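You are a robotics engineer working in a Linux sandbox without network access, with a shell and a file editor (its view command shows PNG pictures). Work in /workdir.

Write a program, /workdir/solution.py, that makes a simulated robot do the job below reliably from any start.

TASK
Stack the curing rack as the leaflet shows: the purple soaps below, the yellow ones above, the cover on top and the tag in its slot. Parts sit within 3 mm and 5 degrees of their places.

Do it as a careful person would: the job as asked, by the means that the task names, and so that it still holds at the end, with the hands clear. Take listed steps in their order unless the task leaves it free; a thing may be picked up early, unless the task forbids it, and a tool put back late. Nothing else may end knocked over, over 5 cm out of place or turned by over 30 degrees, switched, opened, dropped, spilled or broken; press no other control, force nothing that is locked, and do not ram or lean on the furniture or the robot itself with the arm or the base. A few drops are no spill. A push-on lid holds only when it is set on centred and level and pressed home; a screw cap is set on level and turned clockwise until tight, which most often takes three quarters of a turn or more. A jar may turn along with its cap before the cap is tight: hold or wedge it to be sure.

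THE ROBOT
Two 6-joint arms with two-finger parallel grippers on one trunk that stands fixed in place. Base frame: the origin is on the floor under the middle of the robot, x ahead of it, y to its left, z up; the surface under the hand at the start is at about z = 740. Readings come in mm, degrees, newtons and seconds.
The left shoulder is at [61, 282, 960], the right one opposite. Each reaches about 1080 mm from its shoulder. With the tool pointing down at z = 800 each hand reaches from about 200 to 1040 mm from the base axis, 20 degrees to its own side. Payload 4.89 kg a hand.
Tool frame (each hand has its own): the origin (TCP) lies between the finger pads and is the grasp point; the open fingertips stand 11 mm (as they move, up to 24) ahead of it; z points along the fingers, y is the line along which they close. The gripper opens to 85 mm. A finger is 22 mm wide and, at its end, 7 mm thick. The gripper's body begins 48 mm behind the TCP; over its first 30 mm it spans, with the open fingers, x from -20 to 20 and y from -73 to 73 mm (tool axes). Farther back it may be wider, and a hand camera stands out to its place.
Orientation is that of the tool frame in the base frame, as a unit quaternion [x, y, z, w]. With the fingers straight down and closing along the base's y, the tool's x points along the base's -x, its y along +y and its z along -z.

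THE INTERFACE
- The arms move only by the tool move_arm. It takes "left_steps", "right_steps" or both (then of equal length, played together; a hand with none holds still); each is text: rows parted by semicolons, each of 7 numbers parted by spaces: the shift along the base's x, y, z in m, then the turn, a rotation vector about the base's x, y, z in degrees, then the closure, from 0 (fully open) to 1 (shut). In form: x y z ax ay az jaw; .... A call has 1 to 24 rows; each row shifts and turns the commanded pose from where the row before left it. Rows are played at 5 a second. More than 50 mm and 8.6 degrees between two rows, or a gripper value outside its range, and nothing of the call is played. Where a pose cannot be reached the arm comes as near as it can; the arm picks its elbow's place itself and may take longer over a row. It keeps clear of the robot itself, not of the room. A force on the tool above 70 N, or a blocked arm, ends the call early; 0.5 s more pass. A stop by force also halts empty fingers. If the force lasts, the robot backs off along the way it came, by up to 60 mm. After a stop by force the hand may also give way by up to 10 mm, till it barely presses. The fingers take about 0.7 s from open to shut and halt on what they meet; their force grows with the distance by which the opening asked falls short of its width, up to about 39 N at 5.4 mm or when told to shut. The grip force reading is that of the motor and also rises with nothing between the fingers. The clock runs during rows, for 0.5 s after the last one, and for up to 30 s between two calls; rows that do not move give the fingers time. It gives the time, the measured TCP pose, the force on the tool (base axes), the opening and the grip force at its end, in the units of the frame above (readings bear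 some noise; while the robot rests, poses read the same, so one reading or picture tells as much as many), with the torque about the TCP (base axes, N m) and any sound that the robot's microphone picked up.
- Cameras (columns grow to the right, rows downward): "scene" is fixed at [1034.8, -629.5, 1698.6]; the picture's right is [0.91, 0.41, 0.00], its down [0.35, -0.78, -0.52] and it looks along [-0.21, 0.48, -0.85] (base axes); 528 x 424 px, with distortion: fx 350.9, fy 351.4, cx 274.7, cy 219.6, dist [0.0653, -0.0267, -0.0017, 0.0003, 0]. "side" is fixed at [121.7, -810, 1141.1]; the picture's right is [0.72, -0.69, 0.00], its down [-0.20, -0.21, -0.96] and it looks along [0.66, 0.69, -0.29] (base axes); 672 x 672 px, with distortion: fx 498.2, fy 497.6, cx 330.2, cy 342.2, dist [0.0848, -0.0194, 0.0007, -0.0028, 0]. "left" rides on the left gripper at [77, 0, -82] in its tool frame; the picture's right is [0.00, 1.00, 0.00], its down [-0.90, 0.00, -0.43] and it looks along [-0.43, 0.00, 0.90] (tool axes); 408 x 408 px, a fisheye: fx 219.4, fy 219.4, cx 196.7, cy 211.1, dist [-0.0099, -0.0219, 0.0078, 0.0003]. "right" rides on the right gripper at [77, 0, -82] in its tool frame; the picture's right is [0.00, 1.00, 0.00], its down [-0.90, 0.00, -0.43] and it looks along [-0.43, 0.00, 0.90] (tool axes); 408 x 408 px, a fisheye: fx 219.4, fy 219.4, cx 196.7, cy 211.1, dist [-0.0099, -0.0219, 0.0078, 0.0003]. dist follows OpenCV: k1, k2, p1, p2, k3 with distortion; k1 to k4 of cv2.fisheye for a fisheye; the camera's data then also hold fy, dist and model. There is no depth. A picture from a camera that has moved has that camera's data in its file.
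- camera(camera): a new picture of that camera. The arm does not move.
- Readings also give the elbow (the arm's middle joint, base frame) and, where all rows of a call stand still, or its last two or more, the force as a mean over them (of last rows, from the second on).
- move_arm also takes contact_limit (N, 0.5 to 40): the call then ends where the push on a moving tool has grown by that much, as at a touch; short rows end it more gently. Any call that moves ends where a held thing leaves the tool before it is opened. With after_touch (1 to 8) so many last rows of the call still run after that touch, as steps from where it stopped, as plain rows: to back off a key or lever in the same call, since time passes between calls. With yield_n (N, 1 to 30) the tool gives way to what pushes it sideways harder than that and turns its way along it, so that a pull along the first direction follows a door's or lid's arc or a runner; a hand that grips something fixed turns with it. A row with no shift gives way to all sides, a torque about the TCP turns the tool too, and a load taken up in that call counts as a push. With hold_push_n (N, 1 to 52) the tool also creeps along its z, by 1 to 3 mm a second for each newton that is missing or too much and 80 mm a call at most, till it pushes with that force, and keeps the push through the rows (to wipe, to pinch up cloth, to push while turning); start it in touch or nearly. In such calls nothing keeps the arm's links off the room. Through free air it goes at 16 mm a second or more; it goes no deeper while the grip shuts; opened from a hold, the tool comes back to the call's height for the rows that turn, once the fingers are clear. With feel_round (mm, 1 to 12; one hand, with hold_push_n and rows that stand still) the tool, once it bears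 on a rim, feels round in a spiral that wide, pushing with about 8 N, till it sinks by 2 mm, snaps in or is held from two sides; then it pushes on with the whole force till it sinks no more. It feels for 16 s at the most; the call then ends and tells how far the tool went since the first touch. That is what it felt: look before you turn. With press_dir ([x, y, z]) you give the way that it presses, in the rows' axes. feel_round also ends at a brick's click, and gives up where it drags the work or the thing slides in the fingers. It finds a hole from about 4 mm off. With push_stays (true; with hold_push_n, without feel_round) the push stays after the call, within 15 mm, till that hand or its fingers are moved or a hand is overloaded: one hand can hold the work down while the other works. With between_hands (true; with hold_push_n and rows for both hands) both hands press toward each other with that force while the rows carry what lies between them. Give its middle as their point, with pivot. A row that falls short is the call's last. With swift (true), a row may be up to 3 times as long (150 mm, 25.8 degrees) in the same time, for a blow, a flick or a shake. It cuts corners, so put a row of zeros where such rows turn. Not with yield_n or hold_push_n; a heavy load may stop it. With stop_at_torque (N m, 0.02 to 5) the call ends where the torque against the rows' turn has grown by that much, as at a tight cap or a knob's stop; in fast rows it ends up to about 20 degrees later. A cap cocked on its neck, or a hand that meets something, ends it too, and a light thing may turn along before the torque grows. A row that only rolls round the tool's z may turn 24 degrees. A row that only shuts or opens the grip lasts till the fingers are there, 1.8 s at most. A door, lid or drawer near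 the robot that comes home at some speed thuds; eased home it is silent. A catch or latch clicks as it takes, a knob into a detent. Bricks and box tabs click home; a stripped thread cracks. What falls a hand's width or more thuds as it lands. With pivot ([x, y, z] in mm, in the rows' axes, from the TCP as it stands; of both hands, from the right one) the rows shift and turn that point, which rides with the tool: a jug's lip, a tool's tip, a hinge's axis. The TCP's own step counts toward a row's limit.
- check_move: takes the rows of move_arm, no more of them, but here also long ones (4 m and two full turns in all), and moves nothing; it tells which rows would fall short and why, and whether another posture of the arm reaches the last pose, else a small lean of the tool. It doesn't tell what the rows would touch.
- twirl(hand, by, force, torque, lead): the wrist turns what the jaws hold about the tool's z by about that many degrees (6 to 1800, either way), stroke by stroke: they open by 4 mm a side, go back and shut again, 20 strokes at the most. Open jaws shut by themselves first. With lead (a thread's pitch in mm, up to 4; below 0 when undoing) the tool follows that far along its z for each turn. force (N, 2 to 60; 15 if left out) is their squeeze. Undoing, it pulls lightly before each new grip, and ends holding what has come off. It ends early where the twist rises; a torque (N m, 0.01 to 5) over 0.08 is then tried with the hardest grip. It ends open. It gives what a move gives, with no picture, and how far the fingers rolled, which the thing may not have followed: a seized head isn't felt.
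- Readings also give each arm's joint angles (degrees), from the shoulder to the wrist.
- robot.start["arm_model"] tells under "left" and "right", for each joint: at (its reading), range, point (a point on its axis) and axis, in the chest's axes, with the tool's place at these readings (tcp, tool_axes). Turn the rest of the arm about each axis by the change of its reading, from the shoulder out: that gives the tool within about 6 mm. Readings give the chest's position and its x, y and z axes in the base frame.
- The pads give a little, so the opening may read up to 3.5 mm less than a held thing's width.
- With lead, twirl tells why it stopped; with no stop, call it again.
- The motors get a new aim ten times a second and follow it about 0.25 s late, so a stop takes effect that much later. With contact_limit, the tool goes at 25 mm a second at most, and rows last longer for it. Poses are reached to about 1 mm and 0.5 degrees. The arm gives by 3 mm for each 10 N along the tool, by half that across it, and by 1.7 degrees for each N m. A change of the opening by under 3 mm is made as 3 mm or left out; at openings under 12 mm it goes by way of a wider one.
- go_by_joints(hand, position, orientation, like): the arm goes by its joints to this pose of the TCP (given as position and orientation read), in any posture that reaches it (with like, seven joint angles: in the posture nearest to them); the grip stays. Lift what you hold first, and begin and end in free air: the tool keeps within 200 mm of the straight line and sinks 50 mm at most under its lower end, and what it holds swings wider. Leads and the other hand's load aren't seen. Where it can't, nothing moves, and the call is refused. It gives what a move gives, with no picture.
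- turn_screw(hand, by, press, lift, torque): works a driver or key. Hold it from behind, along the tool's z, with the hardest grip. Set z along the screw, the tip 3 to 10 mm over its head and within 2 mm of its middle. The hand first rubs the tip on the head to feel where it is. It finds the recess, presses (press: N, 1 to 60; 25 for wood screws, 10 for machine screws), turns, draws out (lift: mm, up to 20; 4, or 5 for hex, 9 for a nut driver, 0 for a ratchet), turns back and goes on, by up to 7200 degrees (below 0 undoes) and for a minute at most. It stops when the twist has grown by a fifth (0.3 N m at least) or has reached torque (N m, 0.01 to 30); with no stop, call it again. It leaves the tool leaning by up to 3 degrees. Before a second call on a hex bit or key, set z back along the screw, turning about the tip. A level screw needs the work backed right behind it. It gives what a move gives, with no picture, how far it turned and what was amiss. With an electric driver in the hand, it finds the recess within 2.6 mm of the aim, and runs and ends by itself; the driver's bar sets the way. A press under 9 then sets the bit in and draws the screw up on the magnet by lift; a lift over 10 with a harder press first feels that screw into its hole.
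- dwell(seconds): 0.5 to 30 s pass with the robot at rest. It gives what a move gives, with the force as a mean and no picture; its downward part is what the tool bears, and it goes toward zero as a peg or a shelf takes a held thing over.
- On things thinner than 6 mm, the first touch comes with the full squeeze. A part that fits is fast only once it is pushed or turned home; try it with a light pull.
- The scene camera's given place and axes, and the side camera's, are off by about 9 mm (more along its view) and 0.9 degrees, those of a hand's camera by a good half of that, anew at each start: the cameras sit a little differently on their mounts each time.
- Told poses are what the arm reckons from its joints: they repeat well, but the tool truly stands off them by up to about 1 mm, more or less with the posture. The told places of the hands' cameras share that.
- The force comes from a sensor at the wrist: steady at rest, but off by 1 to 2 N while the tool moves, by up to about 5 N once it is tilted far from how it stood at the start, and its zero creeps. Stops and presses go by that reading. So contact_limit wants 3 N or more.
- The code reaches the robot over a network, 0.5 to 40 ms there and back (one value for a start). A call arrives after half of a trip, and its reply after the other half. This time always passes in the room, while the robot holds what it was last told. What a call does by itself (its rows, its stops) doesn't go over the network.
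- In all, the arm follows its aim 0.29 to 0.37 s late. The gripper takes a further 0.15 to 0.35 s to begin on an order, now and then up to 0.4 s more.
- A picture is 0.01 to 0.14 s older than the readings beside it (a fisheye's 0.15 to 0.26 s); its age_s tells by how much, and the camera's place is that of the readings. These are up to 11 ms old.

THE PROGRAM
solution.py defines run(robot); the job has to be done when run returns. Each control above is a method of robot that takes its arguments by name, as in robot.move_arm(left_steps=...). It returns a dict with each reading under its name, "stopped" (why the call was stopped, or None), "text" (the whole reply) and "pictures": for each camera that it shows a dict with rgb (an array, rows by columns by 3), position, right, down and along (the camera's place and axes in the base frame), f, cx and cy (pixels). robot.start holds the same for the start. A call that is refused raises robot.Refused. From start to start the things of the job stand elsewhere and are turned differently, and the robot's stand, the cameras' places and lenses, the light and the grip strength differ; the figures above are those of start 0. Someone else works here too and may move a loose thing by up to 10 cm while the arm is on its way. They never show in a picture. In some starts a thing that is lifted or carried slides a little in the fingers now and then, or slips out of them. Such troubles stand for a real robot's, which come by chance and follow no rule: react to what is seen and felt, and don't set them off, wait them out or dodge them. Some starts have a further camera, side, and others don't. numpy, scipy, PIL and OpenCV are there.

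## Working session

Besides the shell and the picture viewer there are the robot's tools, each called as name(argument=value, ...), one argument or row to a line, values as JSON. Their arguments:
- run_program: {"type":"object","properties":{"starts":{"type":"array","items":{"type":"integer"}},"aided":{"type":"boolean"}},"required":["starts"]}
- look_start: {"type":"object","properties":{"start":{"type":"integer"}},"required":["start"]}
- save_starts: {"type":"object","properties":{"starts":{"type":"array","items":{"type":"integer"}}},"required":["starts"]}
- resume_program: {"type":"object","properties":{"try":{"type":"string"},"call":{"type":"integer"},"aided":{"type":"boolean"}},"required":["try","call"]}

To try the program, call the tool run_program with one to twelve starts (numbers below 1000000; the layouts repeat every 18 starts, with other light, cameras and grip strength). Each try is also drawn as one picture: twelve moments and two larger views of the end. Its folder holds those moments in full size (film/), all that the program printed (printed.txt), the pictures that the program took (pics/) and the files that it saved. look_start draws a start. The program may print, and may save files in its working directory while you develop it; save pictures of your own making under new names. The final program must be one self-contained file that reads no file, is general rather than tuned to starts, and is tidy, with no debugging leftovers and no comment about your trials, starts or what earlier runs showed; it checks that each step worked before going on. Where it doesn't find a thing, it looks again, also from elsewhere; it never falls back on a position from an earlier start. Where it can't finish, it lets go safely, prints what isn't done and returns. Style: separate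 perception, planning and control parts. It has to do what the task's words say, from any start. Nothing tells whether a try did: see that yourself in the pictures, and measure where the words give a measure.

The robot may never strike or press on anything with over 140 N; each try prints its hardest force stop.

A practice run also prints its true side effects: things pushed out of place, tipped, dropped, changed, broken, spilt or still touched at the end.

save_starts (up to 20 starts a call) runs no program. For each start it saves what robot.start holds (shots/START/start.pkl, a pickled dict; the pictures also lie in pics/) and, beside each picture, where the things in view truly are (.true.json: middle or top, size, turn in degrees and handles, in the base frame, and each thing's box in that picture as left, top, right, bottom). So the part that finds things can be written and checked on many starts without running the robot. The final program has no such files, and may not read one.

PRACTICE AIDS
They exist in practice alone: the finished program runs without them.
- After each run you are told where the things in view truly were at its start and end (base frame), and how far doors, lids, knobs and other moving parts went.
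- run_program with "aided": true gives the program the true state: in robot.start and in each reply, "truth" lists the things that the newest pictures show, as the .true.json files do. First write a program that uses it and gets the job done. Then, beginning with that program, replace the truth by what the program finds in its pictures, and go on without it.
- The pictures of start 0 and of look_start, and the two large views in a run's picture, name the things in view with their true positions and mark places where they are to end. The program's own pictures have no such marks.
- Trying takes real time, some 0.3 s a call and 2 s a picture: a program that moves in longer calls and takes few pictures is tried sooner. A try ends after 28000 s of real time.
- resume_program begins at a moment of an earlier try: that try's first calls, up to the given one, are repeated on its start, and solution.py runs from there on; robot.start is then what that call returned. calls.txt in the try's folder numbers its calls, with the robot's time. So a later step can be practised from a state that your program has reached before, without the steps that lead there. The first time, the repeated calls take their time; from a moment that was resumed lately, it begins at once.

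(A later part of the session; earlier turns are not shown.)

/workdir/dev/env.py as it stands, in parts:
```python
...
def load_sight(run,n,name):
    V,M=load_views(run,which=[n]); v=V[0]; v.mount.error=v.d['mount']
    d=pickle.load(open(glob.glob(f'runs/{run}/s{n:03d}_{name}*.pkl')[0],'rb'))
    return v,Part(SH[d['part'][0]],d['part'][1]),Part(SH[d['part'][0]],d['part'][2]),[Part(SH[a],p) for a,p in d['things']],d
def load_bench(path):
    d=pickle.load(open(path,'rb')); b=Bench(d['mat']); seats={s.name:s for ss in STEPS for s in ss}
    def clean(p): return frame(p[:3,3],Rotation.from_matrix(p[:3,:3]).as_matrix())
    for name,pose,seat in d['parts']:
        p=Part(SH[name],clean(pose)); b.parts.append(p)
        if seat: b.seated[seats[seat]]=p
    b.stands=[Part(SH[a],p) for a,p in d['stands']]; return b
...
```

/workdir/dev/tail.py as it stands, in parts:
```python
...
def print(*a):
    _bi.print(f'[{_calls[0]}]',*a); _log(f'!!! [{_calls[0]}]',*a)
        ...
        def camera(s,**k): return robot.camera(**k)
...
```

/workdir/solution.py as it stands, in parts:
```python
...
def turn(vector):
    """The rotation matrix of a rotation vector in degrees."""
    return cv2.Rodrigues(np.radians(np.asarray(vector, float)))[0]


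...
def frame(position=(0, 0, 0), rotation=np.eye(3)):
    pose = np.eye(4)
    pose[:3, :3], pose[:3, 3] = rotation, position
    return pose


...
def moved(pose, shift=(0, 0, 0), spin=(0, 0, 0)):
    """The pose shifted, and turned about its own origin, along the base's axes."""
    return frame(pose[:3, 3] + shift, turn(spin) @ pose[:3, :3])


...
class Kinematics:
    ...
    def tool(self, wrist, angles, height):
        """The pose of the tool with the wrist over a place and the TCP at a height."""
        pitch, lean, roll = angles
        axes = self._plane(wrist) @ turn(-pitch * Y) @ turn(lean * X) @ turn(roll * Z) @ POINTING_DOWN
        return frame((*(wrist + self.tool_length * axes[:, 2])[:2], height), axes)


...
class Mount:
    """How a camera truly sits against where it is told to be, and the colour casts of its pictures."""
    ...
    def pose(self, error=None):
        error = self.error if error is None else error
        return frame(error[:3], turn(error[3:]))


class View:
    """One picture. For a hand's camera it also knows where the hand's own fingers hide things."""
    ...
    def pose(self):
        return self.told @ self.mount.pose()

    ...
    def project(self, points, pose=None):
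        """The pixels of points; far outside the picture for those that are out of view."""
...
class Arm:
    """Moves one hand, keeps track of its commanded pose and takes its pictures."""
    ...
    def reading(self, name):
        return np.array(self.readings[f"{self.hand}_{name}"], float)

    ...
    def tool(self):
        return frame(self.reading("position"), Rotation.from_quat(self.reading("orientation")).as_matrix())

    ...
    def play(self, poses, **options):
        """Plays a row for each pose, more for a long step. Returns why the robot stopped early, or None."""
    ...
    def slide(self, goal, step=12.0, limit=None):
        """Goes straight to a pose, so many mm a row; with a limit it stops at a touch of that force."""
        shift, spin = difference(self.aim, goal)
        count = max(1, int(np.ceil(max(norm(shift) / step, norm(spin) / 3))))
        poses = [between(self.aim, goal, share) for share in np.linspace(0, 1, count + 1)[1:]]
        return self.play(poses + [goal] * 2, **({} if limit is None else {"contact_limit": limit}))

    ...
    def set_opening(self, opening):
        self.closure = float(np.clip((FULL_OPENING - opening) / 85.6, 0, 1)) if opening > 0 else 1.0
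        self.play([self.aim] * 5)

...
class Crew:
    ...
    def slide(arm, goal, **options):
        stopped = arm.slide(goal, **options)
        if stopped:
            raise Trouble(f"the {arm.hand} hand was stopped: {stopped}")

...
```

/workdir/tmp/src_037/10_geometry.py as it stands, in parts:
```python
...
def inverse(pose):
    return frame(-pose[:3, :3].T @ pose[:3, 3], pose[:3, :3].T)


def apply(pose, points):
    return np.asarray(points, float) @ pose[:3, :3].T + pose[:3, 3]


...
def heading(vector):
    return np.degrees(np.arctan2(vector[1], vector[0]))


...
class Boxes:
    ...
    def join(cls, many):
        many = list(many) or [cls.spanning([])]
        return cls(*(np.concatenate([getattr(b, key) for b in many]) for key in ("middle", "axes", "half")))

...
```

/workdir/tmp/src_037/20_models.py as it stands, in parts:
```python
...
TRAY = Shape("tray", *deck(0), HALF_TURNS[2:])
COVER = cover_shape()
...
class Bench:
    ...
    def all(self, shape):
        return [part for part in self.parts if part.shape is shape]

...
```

```bash
cd /workdir && cat dev/env.py | head -60; ls runs/037_start218/*.pkl | grep "/b" | head
```

```text
import sys,time,glob,pickle,json
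sys.path.insert(0,'dev')
for f in sorted(glob.glob('src/*.py')): exec(compile(open(f).read(),f,'exec'))
import geo0 as g
np.set_printoptions(suppress=True,precision=2,linewidth=170)
def start(n): return pickle.load(open(f'shots/{n}/start.pkl','rb'))
def truth(n):
    out={}
    for f in glob.glob(f'shots/{n}/pics/*.true.json'):
        for t in json.load(open(f))['things']: out[(t['name'],tuple(t['centre']))]=t
    return list(out.values())
def toolpose(s,h): return frame(s[h+'_position'],Rotation.from_quat(s[h+'_orientation']).as_matrix())
def start_views(s):
    out={}
    for c,p in s['pictures'].items():
        v=View(p,Mount(),toolpose(s,c) if c in HANDS else None); v.rgb=p['rgb']; out[c]=v
    return out
def kit_frame(n):
    T=truth(n); P=np.array([t['centre'] for t in T if t['name']=='rack post'])
    d=np.linalg.svd(P[:,:2]-P[:,:2].mean(0))[2][0]; d=d*np.sign(d[1]); yaw=heading(d)-90
    b=[t for t in T if 'base' in t['name']][0]['centre']
    R=turn(yaw*Z); L=(P-b)@R; y0=L[:,1].max()-260 if np.sum(L[:,1]>0)==4 else L[:,1].min()+260
    return frame(np.array([b[0],b[1],749])+R@[L[:,0].mean()+124,y0,0],R)
def load_views(run,mounts=None,which=None):
    mounts=mounts or {h:Mount() for h in HANDS}; out=[]
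    for f in sorted(glob.glob(f'runs/{run}/v*.pkl')):
        n=int(f[-7:-4])
        if which is not None and n not in which: continue
        d=pickle.load(open(f,'rb')); v=View(d['picture'],mounts[d['hand']],d['tool'],d['opening']); v.rgb=d['picture']['rgb']; v.hand=d['hand']; v.n=n; v.d=d; out.append(v)
    return out,mounts
def draw(v,parts,others=None,scale=2,gain=1.5,crop=None):
    im=cv2.resize(np.clip(v.rgb[...,::-1]*gain,0,255).astype(np.uint8),None,fx=scale,fy=scale,interpolation=cv2.INTER_CUBIC)
    for p in parts:
        loc=visible_edges(p,v,others if others is not None else parts)[0]
        for u in v.project(apply(p.pose,loc)): cv2.circle(im,tuple(np.rint((u+.5)*scale-.5).astype(int)),0,(0,255,0),-1)
    if crop is not None:
        c=(v.project(crop[0][None])[0]*scale).astype(int); r=crop[1]*scale; im=cv2.copyMakeBorder(im,r,r,r,r,0)[c[1]:c[1]+2*r,c[0]:c[0]+2*r]
    return im
def compare(n,parts):
    errs=[]
    for t in truth(n%18):
        sh={'curing rack base':BASE,'rack post':POST,'fresh lavender soap':PURPLE_SOAP,'fresh lemongrass soap':YELLOW_SOAP}.get(t['name'])
        if sh is None: continue
        c=[p for p in parts if p.shape is sh]
        if not c: errs.append((sh.name,None)); continue
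        mid=lambda p: apply(p.pose,(-1,0,17)) if sh is BASE else p.position
        p=min(c,key=lambda p:norm(mid(p)-t['centre'])); errs.append((sh.name,mid(p)-t['centre']))
    return errs
def found(n):
    d=pickle.load(open(f'tmp/found{n}.pkl','rb')); M={h:Mount() for h in HANDS}
    for h in HANDS: M[h].error=d['mounts'][h]
    S={s.name:s for s in KIT}
    return d['mat'],[Part(S[a],p) for a,p in d['parts']],M
SH={s.name:s for s in (*KIT,TAG_HOLDER,POST_HOLDER)}
def load_sight(run,n,name):
    V,M=load_views(run,which=[n]); v=V[0]; v.mount.error=v.d['mount']
    d=pickle.load(open(glob.glob(f'runs/{run}/s{n:03d}_{name}*.pkl')[0],'rb'))
    return v,Part(SH[d['part'][0]],d['part'][1]),Part(SH[d['part'][0]],d['part'][2]),[Part(SH[a],p) for a,p in d['things']],d
def load_bench(path):
    d=pickle.load(open(path,'rb')); b=Bench(d['mat']); seats={s.name:s for ss in STEPS for s in ss}
runs/037_start218/b000_after.pkl
runs/037_start218/b000_before.pkl
runs/037_start218/b072_after.pkl
runs/037_start218/b072_before.pkl
runs/037_start218/b086_after.pkl
runs/037_start218/b086_before.pkl
runs/037_start218/b144_after.pkl
runs/037_start218/b144_before.pkl
runs/037_start218/b158_after.pkl
runs/037_start218/b158_before.pkl
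```

```bash
cd /workdir && cat > dev/t64.py <<'EOF'
exec(open('dev/env.py').read())
import os
for run in sorted(glob.glob('runs/02[59]_*')+glob.glob('runs/030_*')+glob.glob('runs/03[567]_*')):
    fs=sorted(glob.glob(run+'/b*_after.pkl'))
    if not fs: continue
    b=load_bench(fs[0]); inv=inverse(b.mat.pose); out=[]
    for sh in (TRAY,COVER):
        for p in b.all(sh):
            q=inv@p.pose; c=apply(q,[(51.5*a,106*s,0) for a in(-1,1) for s in (-1,1)])
            out.append(f"{sh.name} at {q[0,3]:5.0f} {q[1,3]:5.0f} yaw {(heading(q[:3,0])+90)%180-90:5.1f} xmax {c[:,0].max():4.0f} ymax {np.abs(c[:,1]).max():4.0f}")
    n=int(run.split('start')[1])
    print(run[5:].ljust(13),f'L{n%18:<2}',' | '.join(out))
EOF
python3 dev/t64.py | sort -k2,2 | awk 'NR%1==0' | cut -c1-140
```

```text
029_start36   L0  tray at   126   292 yaw  12.0 xmax  198 ymax  407 | cover at   137  -342 yaw  -2.9 xmax  194 ymax  450
029_start55   L1  tray at   100   292 yaw  -0.7 xmax  153 ymax  399 | cover at    92  -298 yaw  -0.7 xmax  144 ymax  404
025_start46   L10 tray at   101   295 yaw  -0.1 xmax  152 ymax  401 | cover at   118  -331 yaw  11.2 xmax  189 ymax  445
030_start64   L10 tray at   100   295 yaw   0.1 xmax  151 ymax  401 | cover at   120  -330 yaw  11.5 xmax  192 ymax  444
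030_start65   L11 tray at   179   351 yaw -81.5 xmax  291 ymax  418 | cover at    92  -297 yaw  -0.7 xmax  145 ymax  404
025_start48   L12 tray at    98   378 yaw  -3.2 xmax  156 ymax  487 | cover at   123  -336 yaw   7.4 xmax  188 ymax  448
030_start66   L12 tray at    99   378 yaw  -3.1 xmax  156 ymax  487 | cover at   121  -337 yaw   7.2 xmax  185 ymax  449
025_start49   L13 tray at   100   295 yaw   0.0 xmax  152 ymax  401 | cover at   100  -295 yaw  -0.1 xmax  151 ymax  401
030_start67   L13 tray at   100   294 yaw  -0.1 xmax  152 ymax  400 | cover at    98  -297 yaw  -0.2 xmax  150 ymax  403
029_start50   L14 tray at   100   295 yaw   0.1 xmax  152 ymax  401 | cover at   100  -295 yaw   0.1 xmax  152 ymax  401
029_start51   L15 tray at   120   380 yaw  -1.5 xmax  174 ymax  488 | cover at    94  -298 yaw  -0.6 xmax  147 ymax  404
029_start52   L16 tray at   147   322 yaw   5.6 xmax  209 ymax  432 | cover at   141  -383 yaw  16.7 xmax  221 ymax  500
029_start53   L17 tray at   129   344 yaw -11.9 xmax  201 ymax  458 | cover at   126  -320 yaw  17.8 xmax  207 ymax  436
030_start56   L2  tray at   124   324 yaw   1.4 xmax  178 ymax  431 | cover at   128  -296 yaw  -3.8 xmax  186 ymax  405
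029_start57   L3  tray at   139   301 yaw  -1.0 xmax  192 ymax  408 | cover at   120  -397 yaw   2.9 xmax  176 ymax  505
030_start58   L4  tray at   162   374 yaw  34.2 xmax  264 ymax  490 | cover at   123  -338 yaw  -5.4 xmax  184 ymax  448
029_start41   L5  tray at   100   292 yaw  -0.6 xmax  152 ymax  399 | cover at    92  -298 yaw  -0.6 xmax  145 ymax  404
030_start60   L6  tray at   147   372 yaw  -1.0 xmax  200 ymax  479 | cover at    92  -297 yaw  -0.5 xmax  145 ymax  403
025_start43   L7  tray at   100   296 yaw   0.1 xmax  151 ymax  402 | cover at   101  -293 yaw   0.2 xmax  153 ymax  399
030_start61   L7  tray at   100   294 yaw   0.2 xmax  152 ymax  401 | cover at   101  -295 yaw   0.1 xmax  152 ymax  401
025_start44   L8  tray at    99   295 yaw   0.2 xmax  151 ymax  401 | cover at    99  -295 yaw   0.1 xmax  151 ymax  401
029_start62   L8  tray at    99   295 yaw   0.2 xmax  151 ymax  401 | cover at   100  -295 yaw   0.1 xmax  152 ymax  401
025_start45   L9  tray at    99   290 yaw  -0.7 xmax  152 ymax  397 | cover at   110  -350 yaw -16.3 xmax  189 ymax  466
030_start63   L9  tray at   100   292 yaw  -0.7 xmax  152 ymax  399 | cover at   111  -348 yaw -16.3 xmax  190 ymax  465
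036_start216  L0  tray at   125   293 yaw  12.1 xmax  198 ymax  407 | cover at   138  -339 yaw  -2.5 xmax  194 ymax  447
036_start217  L1  tray at   100   292 yaw  -0.6 xmax  153 ymax  399 | cover at    93  -297 yaw  -0.7 xmax  146 ymax  404
035_start208  L10 tray at   100   295 yaw   0.1 xmax  152 ymax  401 | cover at   120  -331 yaw  11.5 xmax  191 ymax  445
036_start209  L11 tray at   179   352 yaw -81.4 xmax  291 ymax  419 | cover at    92  -297 yaw  -0.9 xmax  145 ymax  404
036_start210  L12 tray at    98   379 yaw  -3.1 xmax  156 ymax  487 | cover at   123  -336 yaw   7.4 xmax  188 ymax  448
036_start211  L13 tray at    99   290 yaw  -0.7 xmax  152 ymax  396 | cover at    92  -299 yaw  -0.6 xmax  145 ymax  406
037_start211  L13 tray at    99   289 yaw  -0.6 xmax  151 ymax  395 | cover at    93  -299 yaw  -0.5 xmax  145 ymax  406
036_start212  L14 tray at   100   295 yaw   0.1 xmax  151 ymax  401 | cover at   100  -294 yaw   0.2 xmax  152 ymax  400
037_start212  L14 tray at   100   294 yaw   0.1 xmax  151 ymax  401 | cover at   100  -295 yaw  -0.0 xmax  152 ymax  401
036_start213  L15 tray at   119   383 yaw  -1.1 xmax  172 ymax  490 | cover at    97  -297 yaw  -0.3 xmax  149 ymax  403
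036_start214  L16 tray at   147   323 yaw   5.6 xmax  208 ymax  434 | cover at   141  -383 yaw  16.7 xmax  221 ymax  499
036_start215  L17 tray at   128   344 yaw -11.9 xmax  201 ymax  459 | cover at   126  -320 yaw  17.8 xmax  207 ymax  437
037_start215  L17 tray at   128   344 yaw -11.9 xmax  201 ymax  459 | cover at   126  -320 yaw  17.8 xmax  207 ymax  436
035_start200  L2  tray at   123   322 yaw   1.0 xmax  177 ymax  429 | cover at   123  -298 yaw  -4.2 xmax  182 ymax  407
037_start218  L2  tray at   126   322 yaw   1.5 xmax  181 ymax  429 | cover at   128  -297 yaw  -4.1 xmax  187 ymax  406
035_start201  L3  tray at   139   301 yaw  -1.1 xmax  192 ymax  408 | cover at   119  -396 yaw   2.9 xmax  176 ymax  504
037_start219  L3  tray at   137   302 yaw  -1.0 xmax  191 ymax  408 | cover at   121  -396 yaw   3.1 xmax  178 ymax  504
035_start202  L4  tray at   162   374 yaw  34.3 xmax  264 ymax  490 | cover at   123  -336 yaw  -5.2 xmax  184 ymax  446
037_start220  L4  tray at   160   373 yaw  34.1 xmax  262 ymax  490 | cover at   123  -337 yaw  -5.3 xmax  184 ymax  447
035_start203  L5  tray at   101   292 yaw  -0.9 xmax  154 ymax  399 | cover at    92  -297 yaw  -1.0 xmax  145 ymax  404
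037_start221  L5  tray at    99   292 yaw  -0.4 xmax  151 ymax  398 | cover at    92  -298 yaw  -0.6 xmax  145 ymax  405
035_start204  L6  tray at   146   371 yaw  -1.0 xmax  199 ymax  478 | cover at    95  -297 yaw  -0.5 xmax  147 ymax  404
035_start205  L7  tray at   100   294 yaw   0.1 xmax  151 ymax  400 | cover at   101  -295 yaw   0.1 xmax  152 ymax  401
035_start206  L8  tray at   100   295 yaw   0.1 xmax  151 ymax  401 | cover at   100  -295 yaw  -0.1 xmax  151 ymax  401
035_start207  L9  tray at    99   292 yaw  -0.5 xmax  152 ymax  399 | cover at   110  -348 yaw -16.3 xmax  189 ymax  465
037_start207  L9  tray at    99   293 yaw  -0.5 xmax  152 ymax  399 | cover at   110  -348 yaw -16.2 xmax  189 ymax  464
```

```bash
cd /workdir && cat > dev/e9.py <<'EOF'

def run(robot):
    arm=Arm(robot,'left'); wide=arm.opening; low=arm.aim.copy()
    rng=np.random.default_rng(1)
    def heard(tag,say=False):
        t=arm.readings['text']; bad='heard' in t or arm.readings['stopped']
        if bad or say: print(tag,arm.readings['clock'],np.round(arm.tool[:3,3],1),arm.opening,arm.reading('ft_force'),arm.reading('ft_torque'),arm.readings['stopped'],t[t.index('heard'):][:40] if 'heard' in t else '')
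        return bad
    for k in range(20):
        arm.slide(moved(low,(*rng.normal(0,0.3,2),rng.normal(0,0.3))))
        heard('low',k==0)
        arm.closure=1.0
        up=moved(arm.aim,4*Z)
        arm.play([arm.aim,up,up])
        if heard(f'shut {k}',k<3): return
        arm.slide(moved(arm.aim,-2.5*Z))
        arm.set_opening(wide)
        if heard(f'open {k}'): return
    print('no event')
EOF
cat src/*.py dev/e9.py > solution.py
```

```text
(no output)
```

resume_program(
  try="037_start218",
  call=259,
)

```text
start 218: the program ran to its end; ended at 664 s after 6 calls; force stops 0; side effects: wj rack deck is still touched; picture: runs/043_start218/film.png
truly, at the start (base frame, mm): curing rack base middle [588.0, 474.0, 766.0], turned -45.0 degrees; fresh lavender soap middle [436.0, 576.0, 778.0], turned -42.0 degrees; rack post middle [433.0, 454.0, 795.0], turned -45.0 degrees; fresh lavender soap middle [242.0, 603.0, 762.0], turned -174.0 degrees; rack post middle [395.0, 493.0, 795.0], turned -45.0 degrees; fresh lavender soap middle [411.0, 654.0, 762.0], turned -139.0 degrees; rack post middle [356.0, 532.0, 795.0], turned -45.0 degrees; fresh lavender soap middle [309.0, 762.0, 762.0], turned 156.0 degrees; rack post middle [317.0, 571.0, 795.0], turned -45.0 degrees; fresh lemongrass soap middle [689.0, 320.0, 778.0], turned -42.0 degrees; rack post middle [567.0, 319.0, 795.0], turned -45.0 degrees; fresh lemongrass soap middle [732.0, 278.0, 778.0], turned -47.0 degrees; rack post middle [606.0, 280.0, 795.0], turned -45.0 degrees; fresh lemongrass soap middle [701.0, 117.0, 761.0], turned -135.0 degrees; rack post middle [645.0, 241.0, 795.0], turned -45.0 degrees; fresh lemongrass soap middle [839.0, 221.0, 762.0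], turned -139.0 degrees
truly, at the end (base frame, mm): curing rack base middle [585.0, 469.0, 766.0], turned -45.0 degrees; fresh lavender soap middle [534.0, 520.0, 800.0], turned -45.0 degrees; rack post middle [400.0, 461.0, 759.0], turned -41.0 degrees; fresh lavender soap middle [636.0, 419.0, 800.0], turned -45.0 degrees; rack post middle [391.0, 485.0, 795.0], turned -43.0 degrees; fresh lavender soap middle [569.0, 487.0, 800.0], turned -44.0 degrees; rack post middle [353.0, 525.0, 795.0], turned -34.0 degrees; fresh lavender soap middle [602.0, 452.0, 800.0], turned -45.0 degrees; rack post middle [313.0, 563.0, 795.0], turned -45.0 degrees; fresh lemongrass soap middle [688.0, 317.0, 778.0], turned -42.0 degrees; rack post middle [673.0, 405.0, 793.0], turned 157.0 degrees; fresh lemongrass soap middle [731.0, 275.0, 778.0], turned -47.0 degrees; rack post middle [1257.0, 247.0, 750.0], turned 76.0 degrees; fresh lemongrass soap middle [701.0, 112.0, 760.0], turned -135.0 degrees; rack post middle [518.0, 653.0, 759.0], turned 157.0 degrees; fresh lemongrass soap middle [839.0, 219.0, 762.0], turned -81.0 degrees
low 655.9 [477.9 823.5 776.7] 39.6 [0.  1.5 0.5] [-0.26 -0.01  0.  ] None 
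shut 0 657.8 [478.1 823.7 780.5] 25.7 [-0.1 -0.1 -1.9] [ 0.01 -0.08  0.  ] None 
shut 1 664.2 [477.1 824.1 780.3] 25.7 [ 0.2  1.2 -2.9] [-0.18 -0.04 -0.01] None heard: thud, thud, thud, thud
```

```bash
cd /workdir && python3 - <<'EOF'
s=open('dev/e9.py').read()
s=s.replace("""        up=moved(arm.aim,4*Z)
        arm.play([arm.aim,up,up])
""","""        arm.play([moved(arm.aim,h*Z) for h in (0.3,1.5,3,4.5,6,7.5,8,8)])
""").replace("arm.slide(moved(arm.aim,-2.5*Z))","arm.slide(moved(arm.aim,-2.0*Z))").replace("if heard(f'open {k}'): return","if heard(f'open {k}'): return\n        print(k,end=' ')")
open('dev/e9.py','w').write(s)
EOF
cat src/*.py dev/e9.py > solution.py
```

```text
(no output)
```

resume_program(
  try="037_start218",
  call=259,
)

```text
start 218: the program ran to its end; ended at 674 s after 10 calls; force stops 0; side effects: wj rack deck is still touched; picture: runs/044_start218/film.png
truly, at the start (base frame, mm): curing rack base middle [588.0, 474.0, 766.0], turned -45.0 degrees; fresh lavender soap middle [436.0, 576.0, 778.0], turned -42.0 degrees; rack post middle [433.0, 454.0, 795.0], turned -45.0 degrees; fresh lavender soap middle [242.0, 603.0, 762.0], turned -174.0 degrees; rack post middle [395.0, 493.0, 795.0], turned -45.0 degrees; fresh lavender soap middle [411.0, 654.0, 762.0], turned -139.0 degrees; rack post middle [356.0, 532.0, 795.0], turned -45.0 degrees; fresh lavender soap middle [309.0, 762.0, 762.0], turned 156.0 degrees; rack post middle [317.0, 571.0, 795.0], turned -45.0 degrees; fresh lemongrass soap middle [689.0, 320.0, 778.0], turned -42.0 degrees; rack post middle [567.0, 319.0, 795.0], turned -45.0 degrees; fresh lemongrass soap middle [732.0, 278.0, 778.0], turned -47.0 degrees; rack post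 middle [606.0, 280.0, 795.0], turned -45.0 degrees; fresh lemongrass soap middle [701.0, 117.0, 761.0], turned -135.0 degrees; rack post middle [645.0, 241.0, 795.0], turned -45.0 degrees; fresh lemongrass soap middle [839.0, 221.0, 762.0], turned -139.0 degrees
truly, at the end (base frame, mm): curing rack base middle [586.0, 473.0, 766.0], turned -44.0 degrees; fresh lavender soap middle [535.0, 523.0, 800.0], turned -44.0 degrees; rack post middle [394.0, 446.0, 759.0], turned -40.0 degrees; fresh lavender soap middle [639.0, 423.0, 800.0], turned -44.0 degrees; rack post middle [393.0, 489.0, 795.0], turned -45.0 degrees; fresh lavender soap middle [570.0, 491.0, 800.0], turned -44.0 degrees; rack post middle [354.0, 528.0, 795.0], turned -45.0 degrees; fresh lavender soap middle [604.0, 456.0, 800.0], turned -44.0 degrees; rack post middle [315.0, 567.0, 795.0], turned -45.0 degrees; fresh lemongrass soap middle [689.0, 319.0, 778.0], turned -42.0 degrees; rack post middle [709.0, 429.0, 818.0], turned -56.0 degrees; fresh lemongrass soap middle [731.0, 276.0, 778.0], turned -47.0 degrees; rack post middle [634.0, 352.0, 818.0], turned -32.0 degrees; fresh lemongrass soap middle [700.0, 113.0, 760.0], turned -135.0 degrees; rack post middle [540.0, 606.0, 820.0], turned 11.0 degrees; fresh lemongrass soap middle [839.0, 220.0, 762.0], turned -81.0 degrees
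low 655.9 [477.9 823.5 776.7] 39.6 [0.  1.5 0.5] [-0.26 -0.01  0.  ] None 
shut 0 658.8 [478.2 823.7 785.1] 25.7 [ 0.1  0.  -1.9] [ 0.01 -0.04 -0.01] None 
0 shut 1 666.2 [477.9 823.5 784.9] 25.7 [-0.2  1.  -3.6] [-0.12 -0.08 -0.02] None 
1 shut 2 674.1 [478.  823.3 784.9] 25.7 [ 0.2  0.7 -2.1] [-0.09 -0.02  0.  ] None heard: thud
```

```bash
cd /workdir && cat > dev/e9.py <<'EOF'

def run(robot):
    arm=Arm(robot,'left'); wide=arm.opening; low=arm.aim.copy()
    rng=np.random.default_rng(1)
    def heard(tag,say=False):
        t=arm.readings['text']; bad='heard' in t or arm.readings['stopped']
        if bad or say: print(tag,arm.readings['clock'],np.round(arm.tool[:3,3],1),arm.opening,arm.reading('ft_force'),arm.reading('ft_torque'),arm.readings['stopped'],t[t.index('heard'):][:40] if 'heard' in t else '')
        return bad
    across=low[:3,1]*np.sign(low[:3,1]@np.array([-1,-1,0]))
    for k in range(5):
        for d in (7+10,-7-4):
            arm.slide(moved(low,d*across),step=3,limit=10)
            if heard(f'push {k} {d}',k==0): return
    arm.slide(moved(low,17*across),step=3,limit=10)
    low=moved(low,10*across)
    for k in range(12):
        arm.slide(moved(low,(*rng.normal(0,0.3,2),rng.normal(0,0.3))))
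        arm.set_opening(0); arm.play([arm.aim]*5)
        if heard(f'shut {k}',k==0): return
        arm.slide(moved(arm.aim,3*Z),step=1); arm.slide(moved(arm.aim,-3*Z),step=1)
        if heard(f'lift {k}'): return
        arm.set_opening(wide)
        if heard(f'open {k}'): return
    print('no event')
EOF
cat src/*.py dev/e9.py > solution.py
```

```text
(no output)
```

resume_program(
  try="037_start218",
  call=259,
)

```text
start 218: the program ran to its end; ended at 814 s after 83 calls; force stops 0; side effects: none; picture: runs/045_start218/film.png
truly, at the start (base frame, mm): curing rack base middle [588.0, 474.0, 766.0], turned -45.0 degrees; fresh lavender soap middle [436.0, 576.0, 778.0], turned -42.0 degrees; rack post middle [433.0, 454.0, 795.0], turned -45.0 degrees; fresh lavender soap middle [242.0, 603.0, 762.0], turned -174.0 degrees; rack post middle [395.0, 493.0, 795.0], turned -45.0 degrees; fresh lavender soap middle [411.0, 654.0, 762.0], turned -139.0 degrees; rack post middle [356.0, 532.0, 795.0], turned -45.0 degrees; fresh lavender soap middle [309.0, 762.0, 762.0], turned 156.0 degrees; rack post middle [317.0, 571.0, 795.0], turned -45.0 degrees; fresh lemongrass soap middle [689.0, 320.0, 778.0], turned -42.0 degrees; rack post middle [567.0, 319.0, 795.0], turned -45.0 degrees; fresh lemongrass soap middle [732.0, 278.0, 778.0], turned -47.0 degrees; rack post middle [606.0, 280.0, 795.0], turned -45.0 degrees; fresh lemongrass soap middle [701.0, 117.0, 761.0], turned -135.0 degrees; rack post middle [645.0, 241.0, 795.0], turned -45.0 degrees; fresh lemongrass soap middle [839.0, 221.0, 762.0], turned -139.0 degrees
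truly, at the end (base frame, mm): curing rack base middle [588.0, 474.0, 766.0], turned -45.0 degrees; fresh lavender soap middle [538.0, 526.0, 800.0], turned -46.0 degrees; rack post middle [467.0, 520.0, 818.0], turned -45.0 degrees; fresh lavender soap middle [640.0, 423.0, 800.0], turned -46.0 degrees; rack post middle [395.0, 493.0, 795.0], turned -45.0 degrees; fresh lavender soap middle [572.0, 491.0, 800.0], turned -45.0 degrees; rack post middle [356.0, 532.0, 795.0], turned -45.0 degrees; fresh lavender soap middle [606.0, 457.0, 800.0], turned -46.0 degrees; rack post middle [317.0, 571.0, 795.0], turned -45.0 degrees; fresh lemongrass soap middle [689.0, 320.0, 778.0], turned -42.0 degrees; rack post middle [710.0, 428.0, 818.0], turned -30.0 degrees; fresh lemongrass soap middle [732.0, 278.0, 778.0], turned -47.0 degrees; rack post middle [634.0, 353.0, 818.0], turned -46.0 degrees; fresh lemongrass soap middle [701.0, 117.0, 761.0], turned -135.0 degrees; rack post middle [544.0, 595.0, 818.0], turned -15.0 degrees; fresh lemongrass soap middle [839.0, 221.0, 762.0], turned -139.0 degrees
push 0 17 656.9 [466.5 811.5 776.8] 39.6 [ 0.1  1.2 -0.9] [-0.12 -0.05  0.02] None 
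push 0 -11 660.0 [485.4 831.3 777.2] 40.0 [-0.6 -1.  -0.5] [-0.03 -0.04  0.  ] None 
shut 0 692.7 [471.  816.4 777.2] 25.7 [-1.2  0.2  0.8] [-0.32 -0.16 -0.04] None 
no event
```

```bash
cd /workdir
python3 - <<'EOF'
exec(open('dev/env.py').read())
b=load_bench('runs/037_start218/b000_after.pkl'); print(repr(b.mat.pose.round(5).tolist())); t=b.all(TRAY)[0]; print(inverse(b.mat.pose)@t.pose)
v,p0,p1,th,d=load_sight('037_start218',69,'tray'); print(repr(p1.pose.round(5).tolist())); print(inverse(b.mat.pose)@p1.pose)
open('tmp/poses218.py','w').write(f"MATP=np.array({b.mat.pose.round(5).tolist()})\nTRAYP=np.array({p1.pose.round(5).tolist()})\n")
EOF
cat > dev/e9.py <<'EOF'

def run(robot):
    arm=Arm(robot,'left'); wide=arm.opening; low=arm.aim.copy()
    rng=np.random.default_rng(1)
    def heard(tag,say=False):
        t=arm.readings['text']; bad='heard' in t or arm.readings['stopped']
        if bad or say: print(tag,arm.readings['clock'],np.round(arm.tool[:3,3],1),arm.opening,arm.readings['stopped'],t[t.index('heard'):][:40] if 'heard' in t else '')
        return bad
    def shot():
        p=robot.camera(camera='scene')['pictures']['scene']; v=View(p,Mount())
        c=v.project(np.array([[588,474,820.]]))[0].astype(int)
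        return cv2.GaussianBlur(p['rgb'][c[1]-45:c[1]+55,c[0]-50:c[0]+50].astype(np.float32),(0,0),1.2)
    first=shot()
    across=low[:3,1]*np.sign(low[:3,1]@np.array([-1,-1,0]))
    grip=inverse(low)@TRAYP; q0=inverse(MATP)@TRAYP; flip=0 if q0[0,0]>0 else 180
    arm.slide(moved(low,22*across),step=3,limit=10); arm.slide(moved(low,15*across)); arm.set_opening(0)
    for x,yaw in ((126.5,12),(126.5,8),(126.5,5.6),(147,5.6),(126.5,4),(144,-1),(119,-1.3),(126.5,-2.7),(126.5,2.7),(126.5,0.5),(126.5,1.5)):
        goal=MATP@frame((x,q0[1,3],q0[2,3]),turn((yaw+flip)*Z))@inverse(grip); goal[2,3]=low[2,3]
        arm.slide(moved(arm.aim,5*Z)); arm.slide(moved(goal,5*Z)); 
        for k in range(6):
            g=moved(goal,(*rng.normal(0,0.3,2),rng.normal(0,0.3)))
            arm.slide(g,step=1)
            if heard(f'{x} {yaw} down {k}'): return
            arm.set_opening(wide); arm.set_opening(0); arm.play([arm.aim]*4+[moved(arm.aim,h*Z) for h in (1,2,3,3)])
            if heard(f'{x} {yaw} shut {k}'): return
        print(x,yaw,arm.readings['clock'],'changed px',int((np.abs(shot()-first).max(2)>40).sum()))
    print('no event')
EOF
cat src/*.py tmp/poses218.py dev/e9.py > solution.py
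```

```text
[[0.70903, -0.70518, 0.0, 588.54255], [0.70518, 0.70903, -0.0, 477.97772], [-0.0, 0.0, 1.0, 749.0], [0.0, 0.0, 0.0, 1.0]]
[[  1.    -0.03  -0.   126.26]
 [  0.03   1.     0.   321.63]
 [  0.    -0.     1.     0.01]
 [  0.     0.     0.     1.  ]]
[[0.69324, -0.72071, 0.00053, 451.09173], [0.72071, 0.69324, 0.0005, 795.49767], [-0.00073, 4e-05, 1.0, 748.89876], [0.0, 0.0, 0.0, 1.0]]
[[  1.    -0.02   0.   126.45]
 [  0.02   1.    -0.   322.06]
 [ -0.     0.     1.    -0.1 ]
 [  0.     0.     0.     1.  ]]
```

resume_program(
  try="037_start218",
  call=259,
)

```text
start 218: the program ran to its end; ended at 1244 s after 301 calls; force stops 0; side effects: wj rack deck is still touched; picture: runs/046_start218/film.png
truly, at the start (base frame, mm): curing rack base middle [588.0, 474.0, 766.0], turned -45.0 degrees; fresh lavender soap middle [436.0, 576.0, 778.0], turned -42.0 degrees; rack post middle [433.0, 454.0, 795.0], turned -45.0 degrees; fresh lavender soap middle [242.0, 603.0, 762.0], turned -174.0 degrees; rack post middle [395.0, 493.0, 795.0], turned -45.0 degrees; fresh lavender soap middle [411.0, 654.0, 762.0], turned -139.0 degrees; rack post middle [356.0, 532.0, 795.0], turned -45.0 degrees; fresh lavender soap middle [309.0, 762.0, 762.0], turned 156.0 degrees; rack post middle [317.0, 571.0, 795.0], turned -45.0 degrees; fresh lemongrass soap middle [689.0, 320.0, 778.0], turned -42.0 degrees; rack post middle [567.0, 319.0, 795.0], turned -45.0 degrees; fresh lemongrass soap middle [732.0, 278.0, 778.0], turned -47.0 degrees; rack post middle [606.0, 280.0, 795.0], turned -45.0 degrees; fresh lemongrass soap middle [701.0, 117.0, 761.0], turned -135.0 degrees; rack post middle [645.0, 241.0, 795.0], turned -45.0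 degrees; fresh lemongrass soap middle [839.0, 221.0, 762.0], turned -139.0 degrees
truly, at the end (base frame, mm): curing rack base middle [586.0, 468.0, 766.0], turned -45.0 degrees; fresh lavender soap middle [536.0, 519.0, 800.0], turned -44.0 degrees; rack post middle [479.0, 576.0, 759.0], turned -62.0 degrees; fresh lavender soap middle [639.0, 419.0, 800.0], turned -45.0 degrees; rack post middle [391.0, 484.0, 795.0], turned -42.0 degrees; fresh lavender soap middle [571.0, 486.0, 800.0], turned -45.0 degrees; rack post middle [352.0, 523.0, 795.0], turned -42.0 degrees; fresh lavender soap middle [605.0, 452.0, 800.0], turned -45.0 degrees; rack post middle [307.0, 551.0, 797.0], turned -41.0 degrees; fresh lemongrass soap middle [687.0, 315.0, 778.0], turned -42.0 degrees; rack post middle [694.0, 358.0, 759.0], turned 136.0 degrees; fresh lemongrass soap middle [731.0, 274.0, 778.0], turned -46.0 degrees; rack post middle [634.0, 348.0, 818.0], turned -100.0 degrees; fresh lemongrass soap middle [702.0, 111.0, 760.0], turned -134.0 degrees; rack post middle [510.0, 643.0, 759.0], turned 158.0 degrees; fresh lemongrass soap middle [839.0, 218.0, 762.0], turned -75.0 degrees
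126.5 12 714.8 changed px 0
126.5 8 768.2 changed px 0
126.5 5.6 820.7 changed px 0
147 5.6 873.4 changed px 0
126.5 4 926.4 changed px 0
144 -1 978.9 changed px 0
119 -1.3 1032.8 changed px 0
126.5 -2.7 1085.9 changed px 0
126.5 2.7 1138.2 changed px 0
126.5 0.5 1190.3 changed px 841
126.5 1.5 1243.8 changed px 836
no event
```

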